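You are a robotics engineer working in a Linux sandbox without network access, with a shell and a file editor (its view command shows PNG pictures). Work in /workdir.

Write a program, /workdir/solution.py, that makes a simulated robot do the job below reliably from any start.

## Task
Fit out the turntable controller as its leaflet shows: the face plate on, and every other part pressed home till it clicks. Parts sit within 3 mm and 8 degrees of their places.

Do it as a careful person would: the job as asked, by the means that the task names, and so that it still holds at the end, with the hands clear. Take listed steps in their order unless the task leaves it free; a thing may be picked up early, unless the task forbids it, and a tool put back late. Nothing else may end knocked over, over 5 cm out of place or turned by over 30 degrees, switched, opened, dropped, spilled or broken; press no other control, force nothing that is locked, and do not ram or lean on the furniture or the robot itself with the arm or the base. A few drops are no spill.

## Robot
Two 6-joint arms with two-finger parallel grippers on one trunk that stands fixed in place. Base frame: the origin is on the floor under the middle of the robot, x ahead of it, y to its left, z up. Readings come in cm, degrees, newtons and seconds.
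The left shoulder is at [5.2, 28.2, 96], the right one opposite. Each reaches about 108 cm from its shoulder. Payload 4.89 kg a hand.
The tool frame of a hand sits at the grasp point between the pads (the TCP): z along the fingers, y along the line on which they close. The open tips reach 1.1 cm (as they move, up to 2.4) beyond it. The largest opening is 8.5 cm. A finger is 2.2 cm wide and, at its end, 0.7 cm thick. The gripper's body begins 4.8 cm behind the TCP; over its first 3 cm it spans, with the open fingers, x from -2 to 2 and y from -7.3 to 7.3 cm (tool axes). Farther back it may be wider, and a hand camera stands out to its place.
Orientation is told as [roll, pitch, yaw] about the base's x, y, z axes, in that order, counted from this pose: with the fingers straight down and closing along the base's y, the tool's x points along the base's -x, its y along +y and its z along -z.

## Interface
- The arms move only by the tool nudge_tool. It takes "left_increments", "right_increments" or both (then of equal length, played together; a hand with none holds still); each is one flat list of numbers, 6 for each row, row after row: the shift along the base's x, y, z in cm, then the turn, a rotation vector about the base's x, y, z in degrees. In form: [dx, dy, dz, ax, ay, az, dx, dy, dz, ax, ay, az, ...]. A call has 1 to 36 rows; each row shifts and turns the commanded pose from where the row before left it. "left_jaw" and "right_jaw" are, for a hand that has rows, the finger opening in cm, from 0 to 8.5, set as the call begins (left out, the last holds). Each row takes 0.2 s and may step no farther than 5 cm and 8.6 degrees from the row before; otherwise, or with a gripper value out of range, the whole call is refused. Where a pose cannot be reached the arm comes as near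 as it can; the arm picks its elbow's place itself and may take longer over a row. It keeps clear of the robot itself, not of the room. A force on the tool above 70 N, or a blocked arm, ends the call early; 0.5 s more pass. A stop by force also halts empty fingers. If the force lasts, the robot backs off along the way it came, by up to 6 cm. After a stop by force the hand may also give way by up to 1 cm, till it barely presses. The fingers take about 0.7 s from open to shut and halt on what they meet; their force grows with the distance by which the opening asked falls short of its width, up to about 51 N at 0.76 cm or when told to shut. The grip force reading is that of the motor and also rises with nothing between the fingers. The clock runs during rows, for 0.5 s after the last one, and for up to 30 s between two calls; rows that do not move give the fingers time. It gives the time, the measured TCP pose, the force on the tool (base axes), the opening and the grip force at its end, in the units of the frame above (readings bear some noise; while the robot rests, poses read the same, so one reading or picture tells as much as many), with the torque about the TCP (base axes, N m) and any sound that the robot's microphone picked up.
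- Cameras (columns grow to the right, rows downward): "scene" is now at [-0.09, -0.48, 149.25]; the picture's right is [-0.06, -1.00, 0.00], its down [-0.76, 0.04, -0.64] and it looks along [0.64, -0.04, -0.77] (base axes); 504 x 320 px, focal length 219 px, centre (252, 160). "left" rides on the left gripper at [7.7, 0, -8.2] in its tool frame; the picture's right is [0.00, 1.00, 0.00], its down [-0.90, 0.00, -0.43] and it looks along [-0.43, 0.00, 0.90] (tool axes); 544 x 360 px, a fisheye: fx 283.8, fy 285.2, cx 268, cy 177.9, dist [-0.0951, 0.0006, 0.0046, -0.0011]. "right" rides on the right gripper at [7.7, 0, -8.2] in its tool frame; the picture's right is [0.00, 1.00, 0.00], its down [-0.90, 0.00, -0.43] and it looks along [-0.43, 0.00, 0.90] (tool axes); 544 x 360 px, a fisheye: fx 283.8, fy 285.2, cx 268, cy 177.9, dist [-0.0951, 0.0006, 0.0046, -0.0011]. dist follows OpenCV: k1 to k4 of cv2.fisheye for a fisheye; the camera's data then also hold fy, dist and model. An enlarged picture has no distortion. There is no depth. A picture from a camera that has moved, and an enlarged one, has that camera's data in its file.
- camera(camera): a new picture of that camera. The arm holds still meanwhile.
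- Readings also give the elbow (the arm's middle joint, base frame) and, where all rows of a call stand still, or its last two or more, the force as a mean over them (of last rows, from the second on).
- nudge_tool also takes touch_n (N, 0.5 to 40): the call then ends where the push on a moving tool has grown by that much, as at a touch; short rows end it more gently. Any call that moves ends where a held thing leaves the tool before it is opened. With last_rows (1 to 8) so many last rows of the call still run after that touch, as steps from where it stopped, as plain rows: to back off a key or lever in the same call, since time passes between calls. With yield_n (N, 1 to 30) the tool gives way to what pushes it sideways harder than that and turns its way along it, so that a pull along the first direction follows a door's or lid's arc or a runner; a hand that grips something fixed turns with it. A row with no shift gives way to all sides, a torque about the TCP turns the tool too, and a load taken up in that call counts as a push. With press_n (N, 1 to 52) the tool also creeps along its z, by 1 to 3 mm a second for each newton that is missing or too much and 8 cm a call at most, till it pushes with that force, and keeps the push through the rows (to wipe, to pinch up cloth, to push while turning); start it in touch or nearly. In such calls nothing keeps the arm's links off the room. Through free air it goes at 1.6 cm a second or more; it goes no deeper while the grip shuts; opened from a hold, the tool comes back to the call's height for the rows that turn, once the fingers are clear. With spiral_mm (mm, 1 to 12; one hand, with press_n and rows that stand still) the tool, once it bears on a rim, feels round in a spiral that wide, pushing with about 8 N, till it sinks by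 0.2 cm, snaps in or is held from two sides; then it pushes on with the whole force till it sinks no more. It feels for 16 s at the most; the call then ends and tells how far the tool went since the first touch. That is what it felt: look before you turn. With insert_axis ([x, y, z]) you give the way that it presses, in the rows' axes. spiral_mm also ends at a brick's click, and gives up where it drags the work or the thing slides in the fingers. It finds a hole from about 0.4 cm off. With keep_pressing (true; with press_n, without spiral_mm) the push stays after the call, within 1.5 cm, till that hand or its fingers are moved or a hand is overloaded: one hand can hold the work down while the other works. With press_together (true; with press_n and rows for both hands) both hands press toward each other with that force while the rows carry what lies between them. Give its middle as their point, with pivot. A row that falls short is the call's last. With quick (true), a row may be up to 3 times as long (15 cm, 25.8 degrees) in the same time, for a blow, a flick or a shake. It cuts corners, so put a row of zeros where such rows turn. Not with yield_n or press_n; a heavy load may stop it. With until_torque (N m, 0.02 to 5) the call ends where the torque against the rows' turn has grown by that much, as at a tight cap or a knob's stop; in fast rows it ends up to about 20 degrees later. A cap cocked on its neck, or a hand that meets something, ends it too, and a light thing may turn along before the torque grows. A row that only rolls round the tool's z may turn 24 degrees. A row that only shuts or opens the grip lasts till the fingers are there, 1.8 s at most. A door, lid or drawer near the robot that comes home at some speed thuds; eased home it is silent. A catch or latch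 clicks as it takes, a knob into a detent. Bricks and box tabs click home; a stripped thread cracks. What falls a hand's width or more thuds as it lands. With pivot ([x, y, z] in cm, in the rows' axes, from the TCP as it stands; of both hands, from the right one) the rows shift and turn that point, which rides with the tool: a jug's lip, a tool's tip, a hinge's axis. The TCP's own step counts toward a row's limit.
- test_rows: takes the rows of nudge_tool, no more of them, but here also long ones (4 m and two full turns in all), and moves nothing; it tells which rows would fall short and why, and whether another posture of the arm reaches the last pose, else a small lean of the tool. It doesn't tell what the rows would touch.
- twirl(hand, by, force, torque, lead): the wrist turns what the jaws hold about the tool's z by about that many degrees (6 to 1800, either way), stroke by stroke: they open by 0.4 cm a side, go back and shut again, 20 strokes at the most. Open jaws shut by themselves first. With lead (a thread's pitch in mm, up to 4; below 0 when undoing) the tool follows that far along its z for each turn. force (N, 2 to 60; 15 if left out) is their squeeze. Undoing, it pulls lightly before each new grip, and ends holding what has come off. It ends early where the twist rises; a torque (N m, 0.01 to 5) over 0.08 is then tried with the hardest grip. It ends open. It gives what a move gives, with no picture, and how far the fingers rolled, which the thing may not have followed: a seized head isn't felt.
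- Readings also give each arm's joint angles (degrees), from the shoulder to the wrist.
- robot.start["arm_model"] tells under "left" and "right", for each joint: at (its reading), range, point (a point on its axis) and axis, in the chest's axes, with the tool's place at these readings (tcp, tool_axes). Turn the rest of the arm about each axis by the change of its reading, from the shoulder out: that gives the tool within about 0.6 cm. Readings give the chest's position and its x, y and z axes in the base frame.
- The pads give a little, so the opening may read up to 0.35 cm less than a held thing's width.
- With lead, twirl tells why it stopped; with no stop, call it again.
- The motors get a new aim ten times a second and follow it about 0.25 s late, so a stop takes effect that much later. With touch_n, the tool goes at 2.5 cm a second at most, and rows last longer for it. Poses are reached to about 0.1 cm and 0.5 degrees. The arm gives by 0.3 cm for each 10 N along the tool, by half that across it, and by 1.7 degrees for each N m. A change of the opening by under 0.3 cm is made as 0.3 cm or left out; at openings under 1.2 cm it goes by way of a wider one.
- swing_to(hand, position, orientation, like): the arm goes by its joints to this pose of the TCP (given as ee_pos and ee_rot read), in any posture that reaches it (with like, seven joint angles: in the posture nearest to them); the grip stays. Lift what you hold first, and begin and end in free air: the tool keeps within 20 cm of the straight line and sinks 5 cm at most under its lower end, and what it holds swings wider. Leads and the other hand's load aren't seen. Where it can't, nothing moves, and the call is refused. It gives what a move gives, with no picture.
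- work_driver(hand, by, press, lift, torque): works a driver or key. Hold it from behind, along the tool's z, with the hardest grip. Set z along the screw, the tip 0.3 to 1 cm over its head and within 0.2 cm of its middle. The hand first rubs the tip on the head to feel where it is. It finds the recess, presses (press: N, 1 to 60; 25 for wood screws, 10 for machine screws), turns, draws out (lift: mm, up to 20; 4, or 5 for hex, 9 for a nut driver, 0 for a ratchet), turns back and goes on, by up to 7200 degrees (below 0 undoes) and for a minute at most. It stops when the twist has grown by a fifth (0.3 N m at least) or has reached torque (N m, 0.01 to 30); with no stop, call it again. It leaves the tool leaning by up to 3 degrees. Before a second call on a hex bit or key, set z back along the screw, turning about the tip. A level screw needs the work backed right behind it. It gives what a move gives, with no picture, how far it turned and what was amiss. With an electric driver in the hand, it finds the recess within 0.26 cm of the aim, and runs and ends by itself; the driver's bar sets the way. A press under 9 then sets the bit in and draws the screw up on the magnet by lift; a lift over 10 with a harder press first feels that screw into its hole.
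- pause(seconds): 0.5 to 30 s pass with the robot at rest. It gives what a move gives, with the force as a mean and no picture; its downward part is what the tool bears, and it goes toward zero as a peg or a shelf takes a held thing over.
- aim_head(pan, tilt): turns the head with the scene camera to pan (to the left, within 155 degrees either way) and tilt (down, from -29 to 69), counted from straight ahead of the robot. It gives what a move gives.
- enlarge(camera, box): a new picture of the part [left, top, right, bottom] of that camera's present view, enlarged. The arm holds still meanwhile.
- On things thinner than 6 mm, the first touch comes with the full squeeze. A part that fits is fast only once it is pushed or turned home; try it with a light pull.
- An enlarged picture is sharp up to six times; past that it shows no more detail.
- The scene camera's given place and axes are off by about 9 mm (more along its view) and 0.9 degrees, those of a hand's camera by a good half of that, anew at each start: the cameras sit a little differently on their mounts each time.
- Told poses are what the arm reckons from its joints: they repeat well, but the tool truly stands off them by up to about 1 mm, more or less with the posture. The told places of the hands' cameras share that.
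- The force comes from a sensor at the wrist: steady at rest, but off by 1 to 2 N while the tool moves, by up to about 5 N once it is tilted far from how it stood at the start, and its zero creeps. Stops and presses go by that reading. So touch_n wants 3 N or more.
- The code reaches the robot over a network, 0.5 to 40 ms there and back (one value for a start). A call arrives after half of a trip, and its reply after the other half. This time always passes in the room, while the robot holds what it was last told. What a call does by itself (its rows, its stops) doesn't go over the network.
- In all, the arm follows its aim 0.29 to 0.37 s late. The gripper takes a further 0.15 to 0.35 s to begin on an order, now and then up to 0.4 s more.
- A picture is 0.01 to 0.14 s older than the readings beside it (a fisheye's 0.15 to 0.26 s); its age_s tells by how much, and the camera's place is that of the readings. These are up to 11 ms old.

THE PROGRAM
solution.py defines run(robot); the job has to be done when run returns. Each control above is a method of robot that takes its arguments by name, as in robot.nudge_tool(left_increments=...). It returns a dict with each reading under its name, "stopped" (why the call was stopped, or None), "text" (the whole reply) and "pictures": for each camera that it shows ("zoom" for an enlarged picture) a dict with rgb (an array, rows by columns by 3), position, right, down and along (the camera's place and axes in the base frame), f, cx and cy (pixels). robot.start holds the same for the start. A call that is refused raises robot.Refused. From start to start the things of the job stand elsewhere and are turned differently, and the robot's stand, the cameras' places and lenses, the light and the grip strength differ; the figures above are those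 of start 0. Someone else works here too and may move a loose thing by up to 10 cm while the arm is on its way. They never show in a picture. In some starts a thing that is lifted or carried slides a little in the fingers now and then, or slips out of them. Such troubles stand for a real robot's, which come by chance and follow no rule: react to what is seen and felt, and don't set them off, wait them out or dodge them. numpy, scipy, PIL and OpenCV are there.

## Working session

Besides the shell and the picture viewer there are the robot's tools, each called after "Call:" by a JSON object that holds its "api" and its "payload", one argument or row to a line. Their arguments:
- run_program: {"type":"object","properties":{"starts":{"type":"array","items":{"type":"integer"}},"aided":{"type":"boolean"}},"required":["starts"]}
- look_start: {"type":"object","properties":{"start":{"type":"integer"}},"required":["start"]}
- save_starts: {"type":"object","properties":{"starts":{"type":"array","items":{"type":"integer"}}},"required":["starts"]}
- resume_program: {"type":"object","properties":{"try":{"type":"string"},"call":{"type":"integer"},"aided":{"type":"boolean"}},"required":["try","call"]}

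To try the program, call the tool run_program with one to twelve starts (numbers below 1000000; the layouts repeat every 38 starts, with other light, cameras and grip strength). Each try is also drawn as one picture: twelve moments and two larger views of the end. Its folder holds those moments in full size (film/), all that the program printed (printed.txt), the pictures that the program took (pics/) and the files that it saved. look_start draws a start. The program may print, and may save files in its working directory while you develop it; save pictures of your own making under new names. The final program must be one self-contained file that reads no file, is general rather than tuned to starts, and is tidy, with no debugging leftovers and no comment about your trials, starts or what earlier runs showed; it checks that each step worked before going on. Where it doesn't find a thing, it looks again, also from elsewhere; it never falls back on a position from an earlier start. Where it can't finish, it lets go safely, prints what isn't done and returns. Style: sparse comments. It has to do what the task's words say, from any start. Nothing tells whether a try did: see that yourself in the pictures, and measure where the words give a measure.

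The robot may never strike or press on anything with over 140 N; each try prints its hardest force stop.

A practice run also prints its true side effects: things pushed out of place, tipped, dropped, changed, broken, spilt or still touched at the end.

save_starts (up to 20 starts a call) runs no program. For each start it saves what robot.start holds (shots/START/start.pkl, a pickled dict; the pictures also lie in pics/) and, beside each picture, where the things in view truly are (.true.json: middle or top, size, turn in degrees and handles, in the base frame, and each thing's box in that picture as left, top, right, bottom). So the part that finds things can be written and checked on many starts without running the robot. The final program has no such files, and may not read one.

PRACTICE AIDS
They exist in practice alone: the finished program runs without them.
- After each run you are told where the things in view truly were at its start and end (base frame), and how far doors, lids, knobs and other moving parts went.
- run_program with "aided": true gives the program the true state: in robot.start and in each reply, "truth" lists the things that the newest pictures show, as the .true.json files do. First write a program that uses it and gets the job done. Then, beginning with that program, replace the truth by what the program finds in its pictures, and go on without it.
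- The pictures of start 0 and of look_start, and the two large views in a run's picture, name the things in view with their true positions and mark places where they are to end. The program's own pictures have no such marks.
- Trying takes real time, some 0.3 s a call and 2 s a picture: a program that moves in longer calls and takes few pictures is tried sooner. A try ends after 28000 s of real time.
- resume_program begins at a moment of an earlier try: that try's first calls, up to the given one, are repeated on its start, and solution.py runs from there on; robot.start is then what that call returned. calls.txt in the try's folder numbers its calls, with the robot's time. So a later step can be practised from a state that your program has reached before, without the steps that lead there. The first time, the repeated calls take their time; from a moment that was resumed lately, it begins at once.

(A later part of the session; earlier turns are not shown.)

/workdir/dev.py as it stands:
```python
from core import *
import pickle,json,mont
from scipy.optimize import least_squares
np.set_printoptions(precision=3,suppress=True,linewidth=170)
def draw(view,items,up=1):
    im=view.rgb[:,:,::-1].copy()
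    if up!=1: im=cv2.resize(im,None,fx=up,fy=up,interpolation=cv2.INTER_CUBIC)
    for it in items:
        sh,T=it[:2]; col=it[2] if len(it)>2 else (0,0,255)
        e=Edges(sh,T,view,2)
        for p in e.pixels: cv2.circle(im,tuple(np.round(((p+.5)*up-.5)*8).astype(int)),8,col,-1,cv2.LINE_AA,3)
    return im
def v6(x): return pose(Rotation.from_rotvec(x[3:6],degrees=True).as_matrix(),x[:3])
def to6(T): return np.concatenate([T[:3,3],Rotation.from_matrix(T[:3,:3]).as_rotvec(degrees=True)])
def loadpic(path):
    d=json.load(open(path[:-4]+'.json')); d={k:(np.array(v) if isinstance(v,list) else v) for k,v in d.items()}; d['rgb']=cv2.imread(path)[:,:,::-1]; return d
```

```bash
cd /workdir; cat src/m_work.py; cat x_job.py x_drop.py mix.py build.py
```

```text
# ---------------------------------------------------------------- doing the job

FORCES = 8, 17, 27, 38, 52


class Step:
    """A part, its pose on the chassis, and how far it sinks from where it first meets its seat."""

    def __init__(self, name, xy, height=PCB, depth=RIM - PCB):
        self.name, self.seat, self.depth = name, pose(p=(*xy, height)), depth
        self.kind, self.snaps = KINDS[name], name != "face plate"

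    def nearest(self, T):
        """The seat, spun as far as the part's symmetry allows towards pose T on the chassis."""
        if self.kind.round:
            return pose(swing(T[:3, 2], Z) @ T[:3, :3], self.seat[:3, 3])
        return self.seat @ pose(turn(Z, 180 * (self.snaps and T[0, 0] < 0)))

    def stages(self, chassis, T):
        """The poses near T that the part has when it is home, half in, and on the rim."""
        seat = self.nearest(inverse(chassis) @ T)
        return [chassis @ shifted(seat, up * self.depth * Z) for up in (0, 0.5, 1)]

    def misplaced(self, T):
        """How far a part at pose T is from the seat: sideways, upward and in degrees."""
        off = T[:3, 3] - self.seat[:3, 3]
        return np.hypot(*off[:2]), off[2], np.linalg.norm(turn_between(T, self.nearest(T)))

    def entered(self, T):
        aside, above, turned = self.misplaced(T)
        return aside < 0.3 and above < (self.depth + 0.15 if self.snaps else 0.8) and turned < 11

    def home(self, T):
        aside, above, turned = self.misplaced(T)
        return aside < 0.25 and above < 0.2 and turned < 6


LEAFLET = [Step("relay", BORES["relay"][0]), Step("capacitor", CAP_RING),
           Step("fuse carrier", BORES["fuse 1"][0]), Step("fuse carrier", BORES["fuse 2"][0]),
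           Step("short plug", BORES["short"][0]), Step("long plug", BORES["long"][0]), Step("timer", BORES["timer"][0]),
           Step("face plate", (0, LAMP[1]), 3.35, 1.55), Step("knob", SHAFTS[0], 5.0, 1.15),
           Step("knob", SHAFTS[1], 5.0, 1.15), Step("lens", LAMP, 4.87, 0.85)]


def overlap(kind, T, view):
    """How well a part at pose T covers the patch of its colour: 0 to 1."""
    outline = outline_near(view, kind.colour, carry(T, kind.middle), 0.5)
    if outline is None:
        return 0.0
    a, b = cv2.convexHull(outline), cv2.convexHull(np.float32(view.project(carry(T, kind.corners))))
    return cv2.intersectConvexConvex(a, b)[0] / max(cv2.contourArea(a), cv2.contourArea(b))


class Fitter:
    def __init__(self, robot):
        self.bench = Bench(robot)
        self.step, self.done = None, []

    # -- finding and taking

    def fetch(self):
        """A loose part for this step, looked at closely; the bench is searched anew while there is none."""
        bench, name = self.bench, self.step.name
        for again in range(4):
            if again and not (again == 2 and self.search_chassis(bench.chassis)):
                bench.survey(wide=again > 1)
            while True:
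                known = [part for part in bench.loose if part.name == name]
                if known:
                    return known[0]
                unknown = [part for part in bench.loose if part.colour == KINDS[name].colour and part.name is None]
                if not unknown:
                    break
                bench.inspect(unknown[0])
        return None

    def search_chassis(self, T, views=None):
        bench = self.bench
        views = views or bench.review()
        return bench.search_chassis(self.step.name, views, self.step.stages(bench.chassis, T))

    def recover(self, part, T, views=None):
        """Looks for a part that was last known at pose T, and then for whatever else has moved."""
        bench, point = self.bench, carry(T, part.kind.middle)
        if bench.on_chassis(point, 1 + part.kind.radius) and self.search_chassis(T, views):
            return
        guess = Part(part.colour, np.array([*point[:2], bench.level + 0.8]), T=shifted(T, (bench.level - T[2, 3]) * Z))
        bench.loose.insert(0, guess)
        if bench.on_chassis(point) or not bench.inspect(guess):
            bench.survey()

    def confirm(self, part, view):
        """Checks that a part still lies where it was seen, and sharpens its pose."""
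        give = (0.5, 0.5, 0.08), (1.5, 1.5, 8)
        T, support = firm_match(part.kind.shape, part.T, [view], 0.3, give, 0.45)
        plain = part.colour != "white" and not self.bench.on_chassis(part.point, 1.5)
        if support < 0.25 or (plain and support + overlap(part.kind, T, view) < 1.05):
            return False
        part.put(T)
        return True

    def pick(self, part, move):
        bench, hand = self.bench, move.hand
        if not bench.travel(hand, bench.over(hand, part.T @ move.grasp, OPEN), OPEN):
            return False
        if not self.confirm(part, hand.photo(part.point, part.kind.radius + 2.2, bench.screens())):
            return False
        goal = part.T @ move.grasp
        way = way_out(goal)
        hand.send([STILL] * 3, jaw=move.gape)
        near = shifted(goal, 0.6 * way)
        if hand.slide(shifted(goal, 4.5 * way)) and hand.slide(near, 0.5, touch_n=5):
            hand.settle(near, 0.15)
            if not hand.slide(goal, 0.1, rest=1, touch_n=4):
                hand.slide(shifted(hand.T, 0.12 * way), rest=1)
        if np.linalg.norm(hand.T[:3, 3] - goal[:3, 3]) < 0.45:
            hand.grip(0)
            if abs(hand.opening - move.width) < 0.35:
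                held = inverse(hand.T) @ part.T
                R = swing(held[:3, :3] @ move.grasp[:3, 1], Y) @ held[:3, :3]
                part.put(pose(R, carry(held, part.kind.middle) * (1, 0, 1) - R @ part.kind.middle))
                bench.loose.remove(part)
                hand.load = part
                hand.slide(shifted(hand.T, 1.5 * way), 0.5)
                return True
            hand.grip(move.gape)
        hand.slide(shifted(hand.T, 3 * way), 1)
        return False

    def check_load(self, hand, view, slack):
        """Measures how the part sits in the fingers, where it may have slid; tells whether it was made out."""
        part, view = hand.load, view.within(hand.T)

        def fit(slid, swung, slack):
            R = turn(Y, swung)
            guess = pose(R, part.point - R @ part.point + slid) @ part.T
            give = (slack, 0.05, slack), (1, 30 * slack, 1)
            return match(part.kind.shape, guess, [view], (0.14, 0.09, 0.05, 0.03), give)

        T, support = fit(0 * Z, 0, slack)
        if support < 0.4:
            slides = 0 * Z, 0.4 * Z, 0.8 * Z, 1.3 * Z, -0.4 * Z, 0.4 * X, -0.4 * X
            others = [fit(slid, swung, 0.3) for slid in slides for swung in (0, 13, -13, 26, -26)]
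            T, support = max([(T, support)] + [f for f in others if f[1] > support + 0.15], key=lambda f: f[1])
        if support > 0.25:
            part.put(T)
        return support > 0.25

    def fits_at(self, hand, T):
        """Whether the hand, without its load, has room at pose T."""
        bench = self.bench
        boxes = np.vstack([body_boxes(hand.side, T), moved(finger_boxes(hand.opening), T)])
        return Posture(hand.side, T).ok and clearance(boxes, np.vstack([bench.ground(), bench.standing()]))[0] > -0.12

    # -- putting down

    def let_go(self, hand, wider):
        part, hand.load = hand.load, None
        part.put(hand.T @ part.T)
        hand.grip(hand.opening + wider)
        hand.slide(shifted(hand.T, 2.5 * Z), 0.8)
        return part

    def set_down(self, hand, goal, tool, doubted=False):
        """Lowers the load till it touches: to the goal, or if it sits ill in the fingers with the hand at pose tool."""
        bench, part = self.bench, hand.load
        if not bench.travel(hand, bench.over(hand, tool)):
            tool = shifted(hand.T, (tool[2, 3] - hand.T[2, 3]) * Z)
        seen = self.check_load(hand, hand.photo(carry(hand.T, part.point), part.kind.radius + 1.2), 0.2)
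        now = hand.T @ part.T
        better = pose(swing(now[:3, :3] @ goal[2, :3], goal[:3, :3] @ goal[2, :3]) @ now[:3, :3], goal[:3, 3]) @ inverse(part.T)
        if seen and np.linalg.norm(better[:3, 3] - tool[:3, 3]) < 2.5 and self.fits_at(hand, better):
            tool = better
        hand.slide(pose(tool[:3, :3], (*tool[:2, 3], max(hand.T[2, 3], tool[2, 3] + 1.5))))
        if hand.slide(shifted(tool, 0.6 * Z), 0.4, touch_n=5):
            hand.slide(shifted(tool, -1.2 * Z), 0.07, touch_n=3)
        self.let_go(hand, 1.6)
        placed, tipped = at_rest(part.kind, part.T)
        if seen and not doubted and tipped < 12 and abs(lowest(part.kind, placed) - bench.level) < 0.5:
            part.put(shifted(placed, (bench.level - lowest(part.kind, placed)) * Z))
            bench.loose.insert(0, part)
        else:
            self.recover(part, part.T)

    def line_up(self, hand, step):
        """Brings the load just over its seat, by what the camera shows of both. Gives the hand's pose for home."""
        bench, part, chassis = self.bench, hand.load, self.bench.chassis
        for round_ in range(4):
            view = hand.photo(carry(chassis, step.seat[:3, 3] + step.depth * Z), 7 if round_ else 9)
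            if not self.check_load(hand, view, 0.1 if round_ else 0.2):
                return None
            view.blockers += part.kind.shape.placed(hand.T @ part.T)
            chassis, support = firm_match(bench.assembly, chassis, [view], 0.3, CHASSIS_GIVE, 0.6)
            goal = chassis @ step.nearest(inverse(chassis) @ hand.T @ part.T) @ inverse(part.T)
            if support < 0.4 or not self.fits_at(hand, goal):
                return None
            off = hand.T[:3, 3] - goal[:3, 3]
            if np.hypot(*off[:2]) < 0.3 and off[2] < step.depth + 0.9:
                hand.settle(shifted(goal, max(off[2], step.depth + 0.25) * Z), 0.08)
                return goal
            hand.slide(shifted(goal, max(off[2], step.depth + 0.5) * Z))
            hand.slide(shifted(goal, (step.depth + 0.5) * Z), 0.4, rest=3, touch_n=5)
        return None

    def insert(self, move, step):
        """Presses the load into its seat and lets go. Tells whether it clicked; None if it is still held."""
        bench, hand = self.bench, move.hand
        if not bench.travel(hand, bench.over(hand, move.goal @ move.grasp)):
            return None
        for _ in range(2):
            goal = self.line_up(hand, step)
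            if goal is None:
                return None
            if not step.snaps:
                hand.slide(shifted(goal, 0.3 * Z), 0.15, touch_n=4)
            clicked = hand.press(FORCES if step.snaps else FORCES[:1], goal[2, 3] + (0.35 if step.kind.round else -1))
            if clicked or (clicked is not None and hand.T[2, 3] - goal[2, 3] < 0.45):
                self.let_go(hand, LET_GO)
                return clicked
            hand.slide(shifted(hand.T, (step.depth + 0.3) * Z), 0.3)
            hand.slide(shifted(goal, (step.depth + 0.7) * Z), 0.3, rest=3, touch_n=5)
        return None

    def push(self, part, step):
        """Presses a part that stands in its seat with the shut finger tips. Tells whether it clicked."""
        bench, top = self.bench, carry(part.T, part.kind.size[2] * Z)
        if not step.snaps:
            top = carry(part.T, (2.9, 0, part.kind.size[2]))
        choices = [(hand, pose(upright(heading(bench.chassis) + yaw), top + tip_reach(0) * Z))
                   for hand in bench.hands for yaw in range(0, 360, 30)]
        room = bench.standing()

        def dislike(choice):
            hand, T = choice
            gap = clearance(hand.boxes(T, 0), room, -step.depth / 2 * Z[None], 1.0)[0]
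            return 20 * (hand is not bench.hand) + 0.1 * abs(Posture(hand.side, T).wrist[2]) - 100 * gap

        for hand, T in sorted((c for c in choices if Posture(c[0].side, c[1]).ok), key=dislike)[:4]:
            bench.use(hand)
            if bench.travel(hand, bench.over(hand, T, OPEN), 0):
                hand.slide(shifted(T, 0.5 * Z), 0.4, touch_n=5)
                hand.settle(shifted(T, 0.5 * Z), 0.12)
                clicked = hand.press(FORCES if step.snaps else FORCES[:2])
                hand.slide(shifted(hand.T, 3 * Z), 1)
                return clicked
        return False

    # -- the steps

    def check(self, part, step, clicked, pushed):
        """Looks at a part that was left in its seat. If it is home it joins the assembly, else it is loose again."""
        bench, views = self.bench, self.bench.review()
        seat = step.nearest(inverse(bench.chassis) @ part.T)
        fits = [match(step.kind.shape, T, list(views.values()), (0.14, 0.08, 0.05, 0.03), (0.3, 5))
                for T in step.stages(bench.chassis, part.T)]
        T, support = max(fits, key=lambda fit: fit[1])
        seen, local = support > 0.58, inverse(bench.chassis) @ T
        if clicked or (seen and step.home(local) and (pushed or not step.snaps)):
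            part.put(seat)
            bench.fitted.append(part)
            bench.assembly = bench.assembly.joined(step.kind.shape, seat)
            bench.record = views
            return True
        if seen and step.entered(local):
            part.put(T)
            bench.loose.insert(0, part)
        else:
            self.recover(part, part.T, views)
        return False

    def handle(self, part, step, shunned):
        """Makes one move with a part. Tells whether it clicked; None if it wasn't left in its seat."""
        bench, origin = self.bench, part.T
        planner = Planner(bench, part, bench.chassis @ step.seat, shunned)
        move = planner.best()
        if move is None:
            bench.loose.remove(part)
            self.recover(part, origin)
            return None
        hand = move.hand
        try:
            if not self.pick(part, move):
                shunned.append((origin @ move.grasp)[:3, :3])
                bench.loose.remove(part)
                self.recover(part, origin)
            elif not move.seated:
                part.shifts += move.goal[2, :3] @ origin[2, :3] > 0.9
                self.set_down(hand, move.goal, move.goal @ move.grasp)
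            else:
                clicked = self.insert(move, step)
                if clicked is not None:
                    return clicked
                shunned.append((origin @ move.grasp)[:3, :3])
                place = planner.spare_place(move, origin)
                self.set_down(hand, place, place @ move.grasp, doubted=True)
                bench.review()
        except Slipped:
            self.let_go(hand, 0)
            self.recover(part, part.T)
        return None

    def fit(self, step):
        bench, shunned, pushes = self.bench, [], 0
        self.step = step
        for _ in range(14):
            part = self.fetch()
            if part is None:
                break
            push = pushes < 2 and step.entered(inverse(bench.chassis) @ part.T)
            pushes = pushes + 1 if push else 0
            if push:
                bench.loose.remove(part)
            clicked = self.push(part, step) if push else self.handle(part, step, shunned)
            if clicked is not None and self.check(part, step, clicked, push):
                return True
        return False

    def work(self):
        bench = self.bench
        bench.find_board()
        bench.find_chassis()
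        bench.use(bench.hand)
        bench.survey()
        bench.record = bench.review()
        for step in LEAFLET:
            if not self.fit(step):
                raise GiveUp(f"the {step.name} could not be fitted")
            self.done.append(step)

    def finish(self):
        """Lowers whatever is still held, lets go of it and takes both hands away."""
        bench = self.bench
        for hand in bench.hands:
            if hand.load:
                hand.load = None
                hand.slide(shifted(hand.T, -12 * Z), 0.3, touch_n=4)
                hand.grip(hand.opening + 1.5)
        for hand in sorted(bench.hands, key=lambda hand: hand is not bench.hand):
            bench.withdraw(hand) if bench.board is None else bench.park(hand)


def run(robot):
    fitter = Fitter(robot)
    try:
        fitter.work()
    except (GiveUp, robot.Refused) as reason:
        print("Stopped:", reason)
    finally:
        fitter.finish()
    left = [step.name for step in LEAFLET if step not in fitter.done]
    print("Not fitted: " + ", ".join(left) if left else "All parts are fitted.")
watch(globals(),'firm_match'); watch(globals(),'overlap'); watch(globals(),'fallen_at')
for _n in('confirm','pick','check_load','set_down','insert','line_up','push','recover','fits_at'): watch(Fitter,_n)
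def state(b): return dict(board=b.board,chassis=b.chassis,leaflet=b.leaflet,cloth=b.cloth,loose=plain(b.loose),fitted=plain(b.fitted),hands=[h.T for h in b.hands],hand=b.hand.side)
_best=Planner.best
def best(s):
    t0=time.process_time(); st=state(s.bench); m=_best(s)
    note('plan',s.part.name,s.part.T,m and dict(hand=m.hand.side,grasp=m.grasp,width=m.width,gape=m.gape,goal=m.goal,seated=m.seated),time.process_time()-t0,st,s.seat,s.part.shifts,list(s.shunned)); return m
Planner.best=best
_sv=Bench.survey
def survey(b,**k): _sv(b,**k); note('map',b.board,b.chassis,b.leaflet,b.cloth,plain(b.loose))
Bench.survey=survey
_rv=Bench.review
def review(b):
    v=_rv(b); note('review',{n:dict(pack(w),chassis=w.chassis) for n,w in v.items()},state(b)); return v
Bench.review=review
_sc=Bench.search_chassis
def search_chassis(b,name,views,guesses):
    rec={n:dict(pack(w),chassis=w.chassis) for n,w in b.record.items()}; now={n:dict(pack(w),chassis=w.chassis) for n,w in views.items()}; n0=SPY[0].n
    r=_sc(b,name,views,guesses); note('search',name,rec,now,state(b),r,n0,[t for t in SPY[0].truth]); return r
Bench.search_chassis=search_chassis
_ck=Fitter.check
def check(f,part,step,clicked,pushed):
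    got=[]; _m=globals()['match']
    def m(*a,**k):
        r=_m(*a,**k)
        if a[0] is step.kind.shape and len(got)<3: got.append((np.round(step.misplaced(inverse(f.bench.chassis)@r[0]),2),round(r[1],2)))
        return r
    globals()['match']=m
    try: r=_ck(f,part,step,clicked,pushed)
    finally: globals()['match']=_m
    note('check',step.name,clicked,pushed,r,max(got,key=lambda g:g[1])); return r
Fitter.check=check
_cl=Fitter.check_load
def check_load(f,hand,view,slack):
    T0=hand.load.T.copy(); got=[]; _m=globals()['match']
    def m(*a,**k): r=_m(*a,**k); got.append(r[1]); return r
    globals()['match']=m
    try: r=_cl(f,hand,view,slack)
    finally: globals()['match']=_m
    note('load',hand.load.name,T0,hand.load.T.copy(),hand.T.copy(),got[0],max(got),pack(view),slack); return r
Fitter.check_load=check_load
run=logged(run)
# test harness: lets the part go at a random moment over the chassis, once per step
_rng=np.random.default_rng(); ARM=[0,None]
_ins=Fitter.insert
def insert(f,move,step):
    ARM[:]=(0,f.bench)
    if not getattr(step,'dropped',0): ARM[0]=int(_rng.integers(1,22))
    try: return _ins(f,move,step)
    except Slipped: step.dropped=1; raise
    finally: ARM[0]=0
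Fitter.insert=insert
_send=Hand.send
def send(h,rows,jaw=None,**o):
    if ARM[0] and h.load:
        p=h.T[:3,3].copy()
        for i,row in enumerate(rows):
            p=p+np.array(row[:3]); ARM[0]-=bool(ARM[1].on_chassis(p,0.5))
            if not ARM[0] or 'press_n' in o:
                ARM[0]=0; part,h.load=h.load,None
                if i>1: _send(h,rows[:i-1])
                _send(h,rows[max(i-1,0):i+1]+[STILL]*2,h.opening+.8); h.load=part; note('DROP',part.name); raise Slipped
    return _send(h,rows,jaw,**o)
Hand.send=send
import sys,pickle,subprocess
# usage: mix.py drop=0,2 off=4,16  -> builds solution.py with harnesses chosen by start
m={k:[pickle.load(open(f'/workdir/shots/{n}/start.pkl','rb'))['left_ee_pos'][:2] for n in v.split(',')] for k,v in (a.split('=') for a in sys.argv[1:])}
open('x_mix.py','w').write(f'''_run=run; _M={m!r}
def run(robot):
    has=lambda k:any(np.allclose(p,robot.start['left_ee_pos'][:2],atol=.15) for p in _M.get(k,[]))
    if not has('drop'): Fitter.insert=_ins
    if not has('off'): Fitter.line_up=_lu
    print('harness',[k for k in _M if has(k)])
    _run(robot)
''')
subprocess.run('python3 build.py x_log.py x_job.py x_drop.py x_off.py x_mix.py',shell=True)
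import glob,sys
src='\n'.join(open(f).read().rstrip('\n')+'\n' for f in sorted(glob.glob('/workdir/src/?_*.py')))
open('/workdir/core.py','w').write(src)
if len(sys.argv)>1:
    extra=''.join('\n\n'+open(f).read() for f in sys.argv[1:] if f!='final')
    open('/workdir/solution.py','w').write(src+extra)
```

```bash
cd /workdir; cat lg.py x_log.py tr.py; ls runs/019_start7 runs/019_start7/film; python3 tr.py 019_start7 2>&1 | head -90
```

```text
from dev import *
import glob,os,sys
NM={'fuse carrier':'fuse carrier','timer module':'timer','fluted knob':'knob','red lamp lens':'lens','orange relay':'relay','short terminal plug':'short plug','long terminal plug':'long plug','round capacitor':'capacitor','face plate':'face plate'}
class Run:
    def __init__(s,d):
        s.d=d if os.path.exists(d) else sorted(glob.glob(f'runs/*_start{d}'))[-1]; s.log,s.truth=pickle.load(open(s.d+'/log.pkl','rb'))
        fs=sorted((f for f in glob.glob(s.d+'/pics/*.png') if not os.path.basename(f).startswith('000')),key=lambda f:int(os.path.basename(f).split('_')[0]))
        ns=[int(l.split()[0]) for l in open(s.d+'/calls.txt') if l.split()[3] in('camera','enlarge')]
        if len(ns)!=len(fs): print('pics',len(fs),'calls',len(ns))
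        s.pics=dict(zip(ns,fs))
    def view(s,p):
        v=View(loadpic(s.pics[p['n']]),np.eye(4),p['blockers'],p['cast']); v.T=p['T']; v.n=p['n']; return v
    def calls(s,name): return [e for e in s.log if e[0]=='call' and e[3]==name]
    def notes(s,name): return [e for e in s.log if e[0]=='note' and e[3]==name]
    def near(s,p): return min((t for t in s.truth if t['name'] in NM),key=lambda t:np.linalg.norm(np.array(t['centre'])-p))
    def G(s,n): return next((pose(turn(Z,t['yaw']),(*t['centre'][:2],t['foot_top_z'][0])) for t in s.truth if t['name']==n),None)
    def im(s,n): return cv2.imread(s.pics[n])
def survey_report(r,full=False):
    print('==',r.d)
    for e in r.calls('calibration'): print(' calib n',e[1],'t',e[2],to6(e[5][0]).round(2),'misfit %.3f'%e[5][2])
    for e in r.notes('map')[:1]:
        for n,T in zip(('blue work board','controller chassis','controller leaflet'),e[4:7]):
            if r.G(n) is not None: print(' ',n[-7:],T is not None and to6(inverse(r.G(n))@T)[[0,1,2,5]].round(2),end='')
        print(' cloth',len(e[7]))
    last=None; got=[]
    for e in r.log:
        if e[0]=='move' and e[10]: print('  stop',e[1],e[3],e[10],e[6])
        if e[0]=='call' and e[3] in('read_part','read_plate'): last=e
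        if e[0]=='call' and e[3]=='inspect':
            p=e[4][1]; t=r.near(p['point']); dist=np.linalg.norm(p['point']-t['centre']); R=last and last[5]
            if e[5] and R:
                sc,n,T=R[0]; k=KINDS[n]; off=carry(T,k.middle)-t['centre']; got.append(t); nv=len(last[4][1 if last[3]=='read_part' else 0])
                bad=n!=NM[t['name']] or np.abs(off).max()>.25 or abs(angle(T[:3,2],Z)-t['tilt'])>4 or lead(R)<.1 and n!='face plate' or sc<.25
                if full or bad or nv>2: print(f"  n{e[1]} {t['name'][:12]:12} {n:12} views {nv} sc {sc:.2f} lead {lead(R):.2f} tilt {angle(T[:3,2],Z):.0f}/{t['tilt']}",off.round(2),'BAD' if bad else '')
            else: print(f"  n{e[6]}-{e[1]} dropped {p['colour']}",p['point'].round(1),t['name'],'%.1f'%dist,R and '%.2f'%R[0][0])
            last=None
    for t in r.truth:
        if t['name'] in NM and not any(np.linalg.norm(np.subtract(t['centre'],g['centre']))<1 for g in got): print('  MISSED',t)
if __name__=='__main__':
    for d in sys.argv[1:]: survey_report(Run(d))
import pickle,time,traceback
LOG=[]; NPIC=[0]; SEEN={}
class Spy:
    def __init__(s,r): s._r=r; s.start=r.start; s.Refused=r.Refused; s.n=0; s.t=0; s.last=r.start; s.truth=[]
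    def __getattr__(s,k):
        f=getattr(s._r,k)
        def call(**a):
            r=f(**a); s.n+=1; s.t=r.get('t',s.t); s.last=r; s.truth=r.get('truth',s.truth) or s.truth
            for t in r.get('truth',[]): SEEN[(t['name'],round(t['centre'][0]/1.5),round(t['centre'][1]/1.5))]=t
            if k=='nudge_tool':
                h='left' if 'left_increments' in a else 'right'
                extra=[l for l in r['text'].split('\n') if not l.startswith(('left_','right_','chest','head','t:','left joints','right joints'))]+[q for q in r if 'sound' in q]
                LOG.append(('move',s.n,s.t,h,len(a[h+'_increments'])//6,{q:v for q,v in a.items() if 'incr' not in q},r[h+'_ee_pos'],r[h+'_ee_rot'],r[h+'_wrist_force'],r[h+'_opening'],r['stopped'],extra))
            if k=='enlarge': LOG.append(('note',s.n,s.t,'truth',[t for t in r.get('truth',[]) if 'cloth' not in t['name']]))
            if k=='test_rows' and 'short' in r['text']: LOG.append(('note',s.n,s.t,'short',r['text'][:200]))
            return r
        return call
SPY=[None]
def note(*a): LOG.append(('note',SPY[0].n,SPY[0].t,*a))
def pack(v): return dict(n=v.n,T=v.T.copy(),told=v.told,f=v.f,centre=v.centre,cast=v.cast,blockers=list(v.blockers))
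_vi=View.__init__
def _init(s,*a,**k): _vi(s,*a,**k); s.n=SPY[0].n
View.__init__=_init
def plain(x):
    if isinstance(x,View): return pack(x)
    if isinstance(x,(list,tuple)): return [plain(y) for y in x]
    if isinstance(x,Kind): return next(n for n in KINDS if KINDS[n] is x)
    if isinstance(x,Shape): return next((n for n in KINDS if KINDS[n].shape is x),'assembly')
    if isinstance(x,Part): return dict(name=x.name,colour=x.colour,point=x.point,T=x.T)
    if isinstance(x,Hand): return x.side
    if isinstance(x,Step): return x.name
    if isinstance(x,np.ndarray): return x.copy()
    if isinstance(x,(int,float,str,bool,type(None),np.floating,np.bool_)): return x
    return str(type(x))
def watch(owner,name):
    f=owner[name] if isinstance(owner,dict) else getattr(owner,name)
    def g(*a,**k):
        before=plain(a); n=SPY[0].n; t0=time.process_time()
        try: r=f(*a,**k)
        except BaseException as e: LOG.append(('call',SPY[0].n,SPY[0].t,name,before,repr(e),n,0)); raise
        LOG.append(('call',SPY[0].n,SPY[0].t,name,before,plain(r),n,time.process_time()-t0)); return r
    owner.__setitem__(name,g) if isinstance(owner,dict) else setattr(owner,name,g)
for _n in('read_part','read_plate','calibration','find_leaflet','find_chassis','sightings','board_in_scene'): watch(globals(),_n)
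watch(Bench,'inspect')
def logged(f):
    def run(robot):
        SPY[0]=Spy(robot)
        try: f(SPY[0])
        except Exception: traceback.print_exc()
        finally: pickle.dump((LOG,list(SEEN.values())),open('log.pkl','wb')); print('calls',SPY[0].n,'t',SPY[0].t,'cpu',round(time.process_time()))
    return run
from lg import *
def trace(r,a=0,b=10**9,moves=True):
    for e in r.log:
        if not a<=e[1]<=b: continue
        if e[0]=='move':
            if moves or (e[10] and 'touch_n' not in e[5]) or any('heard' in l for l in e[11]):
                ex=[l[:60] if l.startswith('heard') else l.split('): ')[-1][:34] for l in e[11]]
                print(f"{e[1]} {e[2]:.0f} {e[3][0]}{e[4]}",' '.join(f'{k.split("_")[-1] if "jaw" in k else k}={round(v,2) if isinstance(v,float) else v}' for k,v in e[5].items() if k!='insert_axis'),np.array(e[6]).round(2),np.array(e[7]).round(0),'F',np.array(e[8]).round(0),'w',e[9],*ex)
        elif e[0]=='note':
            if e[3]=='plan':
                m=e[6]; T=e[5]
                print(f"{e[1]} PLAN {e[4]} at",T[:3,3].round(1),'tilt %.0f'%angle(T[:3,2],Z),m and (m['hand'],'lean %.0f/%.0f'%(angle((T@m['grasp'])[:3,2],-Z),angle((m['goal']@m['grasp'])[:3,2],-Z)),'w %.1f'%m['width'],'gape %.1f'%m['gape'],'seat' if m['seated'] else 'board %.0f'%angle(m['goal'][:3,2],Z),m['goal'][:3,3].round(1)),'cpu %.1f'%e[7])
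            elif e[3]=='map': print(e[1],'MAP',len(e[8]),[(p['colour'][:3],*p['point'][:2].round(0).astype(int).tolist()) for p in e[8][:0]])
            elif e[3] in('review','truth','load','short'): pass
            elif e[3]=='search': print(e[1],'SEARCH',e[4],e[8])
            else: print(e[1],'NOTE',*[x.round(2) if isinstance(x,np.ndarray) else x for x in e[3:]])
        elif e[3]=='firm_match':
            if moves: print(f"{e[1]}   match {e[4][0]}",(to6(pose(e[5][0][:3,:3]@e[4][1][:3,:3].T,e[5][0][:3,3]-e[4][1][:3,3]))).round(2),'%.2f'%e[5][1])
        elif e[3] in('read_part','read_plate'):
            R=e[5]
            if moves and R: print(f"{e[1]}   read {R[0][1]} sc {R[0][0]:.2f} lead {lead(R):.2f} tilt {angle(R[0][2][:3,2],Z):.0f}",carry(R[0][2],KINDS[R[0][1]].middle).round(2))
        elif e[3]=='inspect': (moves or e[5]) and print(e[6],e[1],'inspect',e[4][1]['colour'],e[4][1]['point'].round(1),e[5])
        elif e[3] in('check_chassis','check_load','overlap','sightings','find_leaflet','board_in_scene','find_chassis'):
            if moves and e[3]=='overlap': print(e[1],'  overlap %.2f'%e[5])
        elif e[3]=='calibration': print(e[1],'calib',to6(e[5][0]).round(2),'%.3f'%e[5][2])
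        elif moves or e[5] is False or e[3] in('recover','push') or (e[5] is None and e[3]!='set_down') or isinstance(e[5],str): print(e[6],e[1],e[3],e[5] if not isinstance(e[5],(np.ndarray,list,dict)) else '')
if __name__=='__main__':
    r=Run(sys.argv[1])
    if len(sys.argv)>2: trace(r,int(sys.argv[2]),int(sys.argv[3]))
    else: trace(r,moves=False)
runs/019_start7:
calls.txt
film
film.png
log.pkl
pics
printed.txt
solution.py

runs/019_start7/film:
00_0s.png
01_32s.png
02_55s.png
03_88s.png
04_117s.png
05_147s.png
06_186s.png
07_234s.png
08_293s.png
09_386s.png
10_480s.png
11_581s.png
Traceback (most recent call last):
  File "/workdir/tr.py", line 28, in <module>
    r=Run(sys.argv[1])
  File "/workdir/lg.py", line 6, in __init__
    s.d=d if os.path.exists(d) else sorted(glob.glob(f'runs/*_start{d}'))[-1]; s.log,s.truth=pickle.load(open(s.d+'/log.pkl','rb'))
                                    ~~~~~~~~~~~~~~~~~~~~~~~~~~~~~~~~~~~~~^^^^
IndexError: list index out of range
```

```bash
cd /workdir; cat src/h_pose.py src/i_find.py
```

```text
# ---------------------------------------------------------------- how a part lies

def resting_turns(kind):
    """The ways in which a part can rest on a level top, heading aside."""
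    turns = [np.eye(3), turn(X, 90), turn(X, 180)]
    return turns if kind.round else turns + [turn(Y, 90)]


def trial_turns(kind):
    """Orientations to try, and which of them are resting ones."""
    resting = [turn(Z, yaw) @ R for R in resting_turns(kind) for yaw in range(0, 360, 6)]
    n = np.arange(500)
    angles = np.column_stack([n * 137.508, np.degrees(np.arccos(1 - (2 * n + 1) / len(n))), 0 * n])
    angles = np.vstack([angles + (0, 0, roll) for roll in range(0, 1 if kind.round else 180, 10)])
    turns = np.concatenate([resting, Rotation.from_euler("ZYZ", angles, degrees=True).as_matrix()])
    return turns, np.arange(len(turns)) < len(resting)


def apart(kind, R, others):
    """The angles between one orientation and others, counting a part's symmetry."""
    agree = others[..., :, 2] @ R[:, 2]
    if not kind.round:
        agree = np.minimum(agree, np.abs(others[..., :, 0] @ R[:, 0]))
    return np.degrees(np.arccos(np.clip(agree, -1, 1)))


def touching_planes(view, outline):
    """Planes through the camera that touch an outline, as rows of normal and offset."""
    t = np.arange(24) * np.pi / 12
    ways = np.column_stack([np.cos(t), np.sin(t)])
    reach = outline @ ways.T
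    normals = unit(np.column_stack([view.f * ways, ways @ view.centre - reach.max(0)])) @ view.T[:3, :3].T
    return np.column_stack([normals, normals @ view.eye])[view.shows(outline[reach.argmax(0)], 1)]


def loss(gap):
    """A patch may be too large, by a shadow or a neighbour, more often than too small."""
    return np.log1p((gap / 0.06) ** 2) * np.where(gap > 0, 1, 1.5)


def likely_poses(kind, planes, count):
    """The poses, each unlike the others, in which a part fills the space between the planes best."""
    turns, resting = trial_turns(kind)
    normals = planes[:, :3]
    room = planes[:, 3] - (np.float32(normals @ turns) @ np.float32(kind.corners.T)).max(2)
    weight = np.ones_like(room)
    for width in (0.3, 0.15, 0.08, 0.08):
        H = (weight @ (normals[:, :, None] * normals[:, None]).reshape(-1, 9)).reshape(-1, 3, 3)
        places = np.linalg.solve(H + 1e-9 * np.eye(3), ((weight * room) @ normals)[..., None])[..., 0]
        gap = room - places @ normals.T
        weight = np.where(gap > 0, 1, 1.5) / (1 + (gap / width) ** 2)
    cost, poses = loss(gap).mean(1), []
    for free in (resting.copy(), ~resting):
        for _ in range(count):
            if free.any():
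                best = np.flatnonzero(free)[cost[free].argmin()]
                poses.append(pose(turns[best], places[best]))
                free &= apart(kind, turns[best], turns) > 25
    return poses


def at_rest(kind, T):
    """The resting pose nearest to T, and how far it is turned from T."""
    up = T[2, :3]
    ways = [Z, -Z] + ([unit(up * (1, 1, 0))] if kind.round else [X, -X, Y, -Y])
    way = T[:3, :3] @ max(ways, key=lambda w: w @ up)
    R = swing(way, Z) @ T[:3, :3]
    return pose(R, carry(T, kind.middle) - R @ kind.middle), angle(way, Z)


def lowest(kind, T):
    return carry(T, kind.corners)[:, 2].min()


def end_marks(kind, T, view):
    """How well the ends that face the camera agree with a light top and a plain foot: -1 to 1."""
    facing = unit(view.eye - T[:3, 3]) @ T[:3, 2]
    if kind.colour not in ("purple", "black") or not kind.round or abs(facing) < 0.2:
        return 0.0
    t = np.arange(12) * np.pi / 6
    ring = 0.55 * np.column_stack([np.cos(t), np.sin(t), 0 * t]) + (0, 0, kind.size[2] * (facing > 0))
    pixels, scale = view.project(carry(T, ring))[None], view.scale(T[:3, 3])
    if kind.colour == "purple":
        light = view.sample(pixels, colour_mask(view, "purple", scale)) == 0
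    else:
        light = view.sample(pixels).mean(2) > 0.68 * view.sample(pixels, surroundings(view, scale)).mean(2)
    return (2 * light.mean() - 1) * np.sign(facing)


def twins(kind, T):
    """The poses that give a part much the same outline as pose T."""
    turns = [np.eye(3), turn(X, 180)]
    if kind.colour == "white":
        turns += [turn(Y, 180), turn(Z, 180)]
    elif not kind.round and abs(kind.size[0] - kind.size[2]) < 0.9:
        turns += [turn(Y, 90), turn(Y, -90)]
    return [T @ pose(R, kind.middle - R @ kind.middle) for R in turns]


def read_part(names, views, point, levels, guesses=()):
    """Which of these kinds of part lies at the point, and how: a list of (score, name, pose), best first.

    levels: the heights on which it may rest. Guesses come with a part that fell among the chassis' fittings.
    """
    colour, fallen = KINDS[names[0]].colour, bool(guesses)
    bounds = []
    for strict in (False, True) if colour == "black" or fallen else (False,):
        outlines = [(v, outline_near(v, colour, point, 1.5, strict)) for v in views]
        planes = [touching_planes(v, outline) for v, outline in outlines if outline is not None]
        if len(planes) > 1 and sum(map(len, planes)) > 12:
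            bounds.append(np.vstack(planes))
    readings = []
    for name in names:
        kind, tried = KINDS[name], []
        starts = [T for planes in bounds for T in likely_poses(kind, planes, 3)]
        if fallen:
            starts = [U for T in starts for U in twins(kind, T) if colour != "white" or U[2, 2] > 0]
            starts += [T for T in guesses if np.linalg.norm(carry(T, kind.middle) - point) < kind.radius + 0.5]
        for T in starts:
            if any(np.linalg.norm(T - U) < 0.2 for U in tried):
                continue
            tried.append(T)
            T, support = match(kind.shape, T, views, (0.25, 0.14, 0.08, 0.04, 0.025)[not fallen:], (0.5, 15))
            corners = carry(T, kind.corners)
            misfit = min((loss(p[:, 3] - (p[:, :3] @ corners.T).max(1)).mean() for p in bounds), default=3)
            adrift = np.abs(lowest(kind, T) - np.array(levels)).min()
            adrift *= not (fallen and levels[0] < lowest(kind, T) < levels[1])
            score = support - (0.06 if fallen else 0.12) * misfit - 0.2 * min(adrift, 1)
            score -= (0.02 if fallen else 0.06) * min(at_rest(kind, T)[1] / 8, 1)
            readings.append((score + 0.1 * np.mean([end_marks(kind, T, v) for v in views]), name, T))
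    return sorted(readings, key=lambda reading: -reading[0])

# ---------------------------------------------------------------- finding things

BOARD = Shape(0.6).frame((0, 0, 0), BOARD_SIZE[:2], (1, 0), (0, 1))
PANEL = Shape(0.5).frame((0, 14.85, 0), (42, 29.7), (0, 1))
LYING_BACK = SHEET @ pose(turn(X, 90))


def firm_match(shape, T, views, spread, give, enough=0.68):
    """Matches from several starting points, within spread of T, till one fits well."""
    sigmas = [s for s in (0.8, 0.5, 0.3) if s <= spread] + [0.16, 0.09, 0.05, 0.03]
    best = T, 0.0
    for way in (0 * X, X, -X, Y, -Y, X + Y, X - Y, Y - X, -X - Y):
        trial = match(shape, shifted(T, 0.6 * spread * way), views, sigmas, give, T)
        best = max(best, trial, key=lambda fit: fit[1])
        if best[1] > enough:
            break
    return best


def board_in_scene(picture, level):
    """How far off its size the work board seems, and its rough pose; the camera's cast is not known."""
    view, best = View(picture), (np.inf, None)
    scale = view.f / 110
    for view.cast in np.mgrid[-0.2:0.21:0.1, -0.2:0.21:0.1].reshape(2, -1).T:
        green = colour_mask(view, "green", scale)
        greens = [c for c in blobs(green, scale, 2.0) if 90 < footprint(view.on_level(c, level))[1].prod() < 500]
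        for outline in blobs(colour_mask(view, "board", scale) | green, scale, 1.5):
            if any(cv2.pointPolygonTest(outline, tuple(c.mean(0)), False) > 0 for c in greens):
                T, size = footprint(view.on_level(outline, level))
                misfit = np.linalg.norm(size - BOARD_SIZE[:2]) + 5 * np.linalg.norm(view.cast)
                best = min(best, (misfit, T), key=lambda fit: fit[0])
    return best


def facing_away(T):
    return T if T[:2, 1] @ T[:2, 3] > 0 else T @ pose(turn(Z, 180))


def find_board(views, guess):
    """The work board's pose, from the blue patches that lie on a guess at it."""
    points = [np.zeros((0, 3))]
    for view in views:
        scale = view.scale(view.on_level(view.centre, guess[2, 3]))
        for outline in blobs(colour_mask(view, "board", scale), scale, 2.5):
            patch = view.on_level(outline, guess[2, 3])
            if (np.abs(carry(inverse(guess), patch.mean(0))[:2]) < (33, 17)).all():
                points.append(patch)
    if len(points) > 1:
        T, size = footprint(np.vstack(points))
        guess = facing_away(T) if np.linalg.norm(size - BOARD_SIZE[:2]) < 5 else guess
    give = (5, 5, 0.001), (0.001, 0.001, 8)
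    return match(BOARD, guess, views, (1.5, 0.8, 0.4, 0.2, 0.1), give, judge=board_edge)[0]


def board_edge(edges, colour):
    """Favours edges with the board's blue on the inside alone."""
    blue = np.linalg.norm(tint(colour) - edges.view.cast - BOARD_TINT, axis=2) < 0.14
    return 0.05 + (blue[:, :-4] & ~blue[:, 4:]) * 0.95


def find_chassis(shape, views, board):
    """The chassis' pose from its green circuit board, in the view that shows most of that."""
    level, found = board[2, 3], []
    for view in views:
        scale = view.scale(view.on_level(view.centre, level))
        for outline in blobs(colour_mask(view, "green", scale), scale, 1.0):
            T, size = footprint(view.on_level(outline, level + PCB))
            if size.prod() > 120 and (np.abs(carry(inverse(board), T[:3, 3])[:2]) < (36, 20)).all():
                found.append((np.linalg.norm(size - (20.4, 13.8)), shifted(T, -PCB * Z), size, view))
    best = None, 0.45
    for _, T, size, view in sorted(found, key=lambda entry: entry[0])[:3]:
        for yaw in (0, 180):
            guess = T @ pose(turn(Z, yaw)) @ pose(p=(0, min(size[1] - 13.8, 0) / 2, 0))
            best = max(best, firm_match(shape, guess, [view], 0.8, (1.5, (0.7, 0.7, 8)), 0.6), key=lambda fit: fit[1])
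        if best[1] > 0.6:
            break
    return best[0]


def find_leaflet(views, board):
    """The leaflet stands behind the board: a bright, printed panel that leans back."""
    edge, out = PANEL.rows[::4, :3], np.cross(PANEL.rows[::4, 3:6], Z)
    out *= np.sign(((edge - (0, 14.85, 0)) * out).sum(1))[:, None]
    low = edge[:, 1] < 20
    rings = carry(LYING_BACK, np.stack([edge[low] + d * out[low] for d in (-0.6, 0.6, -4.5, 2.2)]))
    maps = []
    for view in views:
        scale = view.scale(view.on_level(view.centre, board[2, 3]))
        light = np.log(cv2.GaussianBlur(view.soft.min(2), (0, 0), 0.25 * scale) + 8)
        busy = np.abs(cv2.Laplacian(np.log(view.soft.mean(2) + 8), -1, ksize=3)) > 0.12
        busy = np.minimum(4 * cv2.blur(np.float32(busy), (int(2 * scale) + 1,) * 2), 1)
        blue = cv2.dilate(colour_mask(view, "board", scale), np.ones((5, 5), np.uint8))
        maps.append(np.dstack([light, busy, blue, view.unblocked()]).astype(np.float32))

    def best_of(T, xs, ys, yaws):
        places = np.array([carry(T, (x, y, 0)) for x in xs for y in ys])
        best = -1, T
        for R in (T[:3, :3] @ turn(Z, yaw) for yaw in yaws):
            total, count = 0, 20
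            for view, layers in zip(views, maps):
                pixels = view.project((rings @ R.T)[:, None] + places[None, :, None])
                light, busy, blue, free = np.moveaxis([view.sample(ring, layers) for ring in pixels], -1, 0)
                seen = view.shows(pixels[:2]).all(0) * free[0] * free[1]
                step = np.clip((light[0] - light[1]) / 0.15, -1, 1) * (1 - blue[1])
                total = total + (seen * (step + view.shows(pixels[2:]).all(0) * (busy[2] - busy[3]))).sum(1)
                count = count + seen.sum(1)
            score = total / count
            best = max(best, (score.max(), pose(R, places[score.argmax()])), key=lambda fit: fit[0])
        return best

    _, T = best_of(board @ pose(p=(0, 0, -BOARD_SIZE[2])), np.arange(-30, 31, 1.5), np.arange(24, 42), range(-28, 29, 4))
    score, T = best_of(T, np.arange(-2, 2.1, 0.4), np.arange(-1.2, 1.3, 0.2), np.arange(-3, 3.1, 0.75))
    return T if score > 0.45 else None


def cloth_boxes(views, board):
    """Columns that hold the cloth: a purple heap, much larger than a part."""
    grid = np.array([(x, y, 1.0) for x in range(-51, 52, 3) for y in range(-21, 46, 3)])
    votes = np.zeros(len(grid))
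    for view in views:
        scale = view.scale(view.on_level(view.centre, board[2, 3]))
        heaps = [c for c in blobs(colour_mask(view, "purple", scale), scale) if cv2.contourArea(c) > 22 * scale ** 2]
        mask = cv2.fillPoly(np.zeros(view.rgb.shape[:2], np.float32), [np.int32(c) for c in heaps], 1)
        points = carry(board, grid)
        pixels = view.project(points)
        seen = view.shows(pixels) & ~hidden(points, view.eye, view.blockers)
        votes += seen * (view.sample(pixels[None], mask)[0] - 0.6)
    return np.vstack([np.zeros((0, 15))] + [box(p, (3, 3, 7), board) for p in grid[votes > 0]])


def sightings(views, board, extent):
    """Patches that may be loose parts, as colour, place and for the plate a pose; the likeliest come first."""
    level, found = board[2, 3], []
    for view in views:
        scale = view.scale(view.on_level(view.centre, level))
        for colour in ("orange", "purple", "black", "green", "blue", "red"):
            for outline in blobs(colour_mask(view, colour, scale), scale, 0.6 if colour == "black" else 0.35):
                points = view.on_level(outline, level + 0.6)
                T, size = footprint(points)
                near = (np.abs(carry(inverse(board), T[:3, 3])[:2] - (0, 4)) < (extent, 25)).all()
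                if near and size[1] > 0.8 and size[0] < 8 and hidden(points, view.eye, view.blockers).mean() < 0.6:
                    whole = view.shows(outline, 1).all()
                    found.append((colour, T[:3, 3], None, min(size.prod(), 3) * (1 if whole else 0.1)))
        found += [("white", T[:3, 3] + 0.75 * Z, T, size[0] ** 4) for T, size in plate_guesses(view, board, level)]
    groups = []
    for entry in sorted(found, key=lambda entry: -entry[3]):
        if entry[0] == "black" and groups and groups[0][0][0] == "white":
            if (np.abs(carry(inverse(groups[0][0][2]), entry[1])[:2]) < (9, 1.8)).all():
                continue
        reach = 9 if entry[0] == "white" else 1.8
        group = next((g for g in groups if g[0][0] == entry[0] and np.linalg.norm(g[0][1] - entry[1]) < reach), None)
        groups.append([entry]) if group is None else group.append(entry)
    groups.sort(key=lambda group: -sum(entry[3] for entry in group))
    return [(g[0][0], np.average([e[1] for e in g], 0, [e[3] for e in g]), g[0][2]) for g in groups]


def plate_guesses(view, board, level):
    """Poses of long white patches on the board."""
    scale = view.scale(view.on_level(view.centre, level))
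    inside = np.zeros(view.rgb.shape[:2], np.uint8)
    corners = carry(board, [(x * 30.3, y * 14.3, 0) for x, y in ((1, 1), (1, -1), (-1, -1), (-1, 1))])
    cv2.fillConvexPoly(inside, np.int32(view.project(corners)), 1)
    for outline in blobs(colour_mask(view, "white", scale) & inside, scale, 2.0):
        T, size = footprint(view.on_level(outline, level + KINDS["face plate"].size[2]))
        if 8 < size[0] < 23 and 3 < size[1] < 6.5 and not hidden(T[None, :3, 3], view.eye, view.blockers)[0]:
            yield pose(T[:3, :3], (*T[:2, 3], level)), size


def read_plate(views, guess):
    """The face plate's poses near a guess, either way round: a list of (score, name, pose), best first."""
    shape, give = KINDS["face plate"].shape, ((3, 3, 1), (3, 3, 10))
    starts = [guess @ pose(p=(x, 0, 0)) for x in (0, -1.5, 1.5, -3, 3, -4.5, 4.5)]
    T = max((match(shape, S, views, (0.6, 0.35, 0.2, 0.1), give) for S in starts), key=lambda fit: fit[1])[0]
    fits = [match(shape, T @ pose(turn(Z, yaw)), views, (0.15, 0.08, 0.04, 0.03), (1, 5)) for yaw in (0, 180)]
    return sorted(((support, "face plate", T) for T, support in fits), key=lambda reading: -reading[0])


def calibration(shape, views, T):
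    """The camera's true seat on its mount and the chassis' pose, from views of the chassis; and the misfit."""
    marks = np.array([(x, y, z) for x in (-8, 8) for y in (-6, 6) for z in (PCB, SHOULDER)])
    fits = [(view, *firm_match(shape, T, [view], 0.8, (1.5, (0.8, 0.8, 2)))) for view in views]
    fits = [(view, match(shape, U, [view], (0.05, 0.03))[0]) for view, U, support in fits if support > 0.55]
    seen = [(view, view.project(carry(U, marks))) for view, U in fits]

    def six(x):
        return pose(Rotation.from_rotvec(x[3:], degrees=True).as_matrix(), x[:3])

    def misfit(x):
        errors = [x[:3] / 5, x[3:5] / 0.15, x[5:6] / 5, x[6:] / 0.6]
        for view, pixels in seen:
            view.T = view.told @ six(x[6:])
            errors.append((view.project(carry(T @ six(x[:6]), marks)) - pixels).ravel() / view.scale(T[:3, 3]) / 0.05)
        return np.concatenate(errors)

    best = least_squares(misfit, np.zeros(12), loss="soft_l1")
    return six(best.x[6:]), T @ six(best.x[:6]), 0.05 * best.fun[12:].std() if len(seen) > 2 else np.inf


CHASSIS_GIVE = (1, 1, 0.3), (0.4, 0.4, 4)


def changes(before, after):
    """How a view differs from an earlier one from the same station: 1 where it may be by a shadow, else 2."""
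    marks = [(x, y, RIM) for x in (-10, 10) for y in (-7, 7)]
    H = cv2.getPerspectiveTransform(*(np.float32(v.project(carry(v.chassis, marks))) for v in (before, after)))
    old = cv2.warpPerspective(before.soft, H, tuple(after.size.tolist()), borderMode=cv2.BORDER_REPLICATE)
    old, new = old * np.median((after.soft + 4) / (old + 4), axis=(0, 1)), after.soft
    changed = np.abs(np.log((new + 12) / (np.clip(new, cv2.erode(old, None), cv2.dilate(old, None)) + 12))).max(2) > 0.13
    shadow = ((new < old) & (new > 0.35 * old)).all(2) & (np.linalg.norm(tint(new) - tint(old), axis=2) < 0.2)
    news = np.uint8(changed) + (changed & ~shadow)
    size = 2 * int(0.2 * after.scale(after.chassis[:3, 3])) + 1
    news = cv2.morphologyEx(news, cv2.MORPH_OPEN, np.ones((3, 3), np.uint8))
    return cv2.morphologyEx(news, cv2.MORPH_CLOSE, np.ones((size, size), np.uint8))


def fallen_at(colour, views, chassis):
    """The place on or beside the chassis at which the views agree on something new of this colour, or None."""
    grid = np.mgrid[-15:15.1:0.3, -12:12.1:0.3, 0.7:6.8:0.55].reshape(3, -1).T
    over = (np.abs(grid[:, :2]) < (11, 7.7)).all(1)
    grid = carry(chassis, grid[np.where(over, grid[:, 2] > PCB + 0.4, grid[:, 2] < 2)])
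    votes = np.zeros(len(grid))
    for view in views:
        scale = view.scale(chassis[:3, 3])
        mask = sum(0.5 * colour_mask(view, colour, scale, strict) for strict in (False, True))
        pixels = view.project(grid)
        column, row = np.int32(np.clip(pixels, 0, view.size - 1)).T
        votes += np.sqrt(cv2.GaussianBlur(mask, (0, 0), 0.5 * scale)[row, column]) * view.shows(pixels) / len(views)
    return grid[votes.argmax()] if votes.max() > 0.45 else None
```

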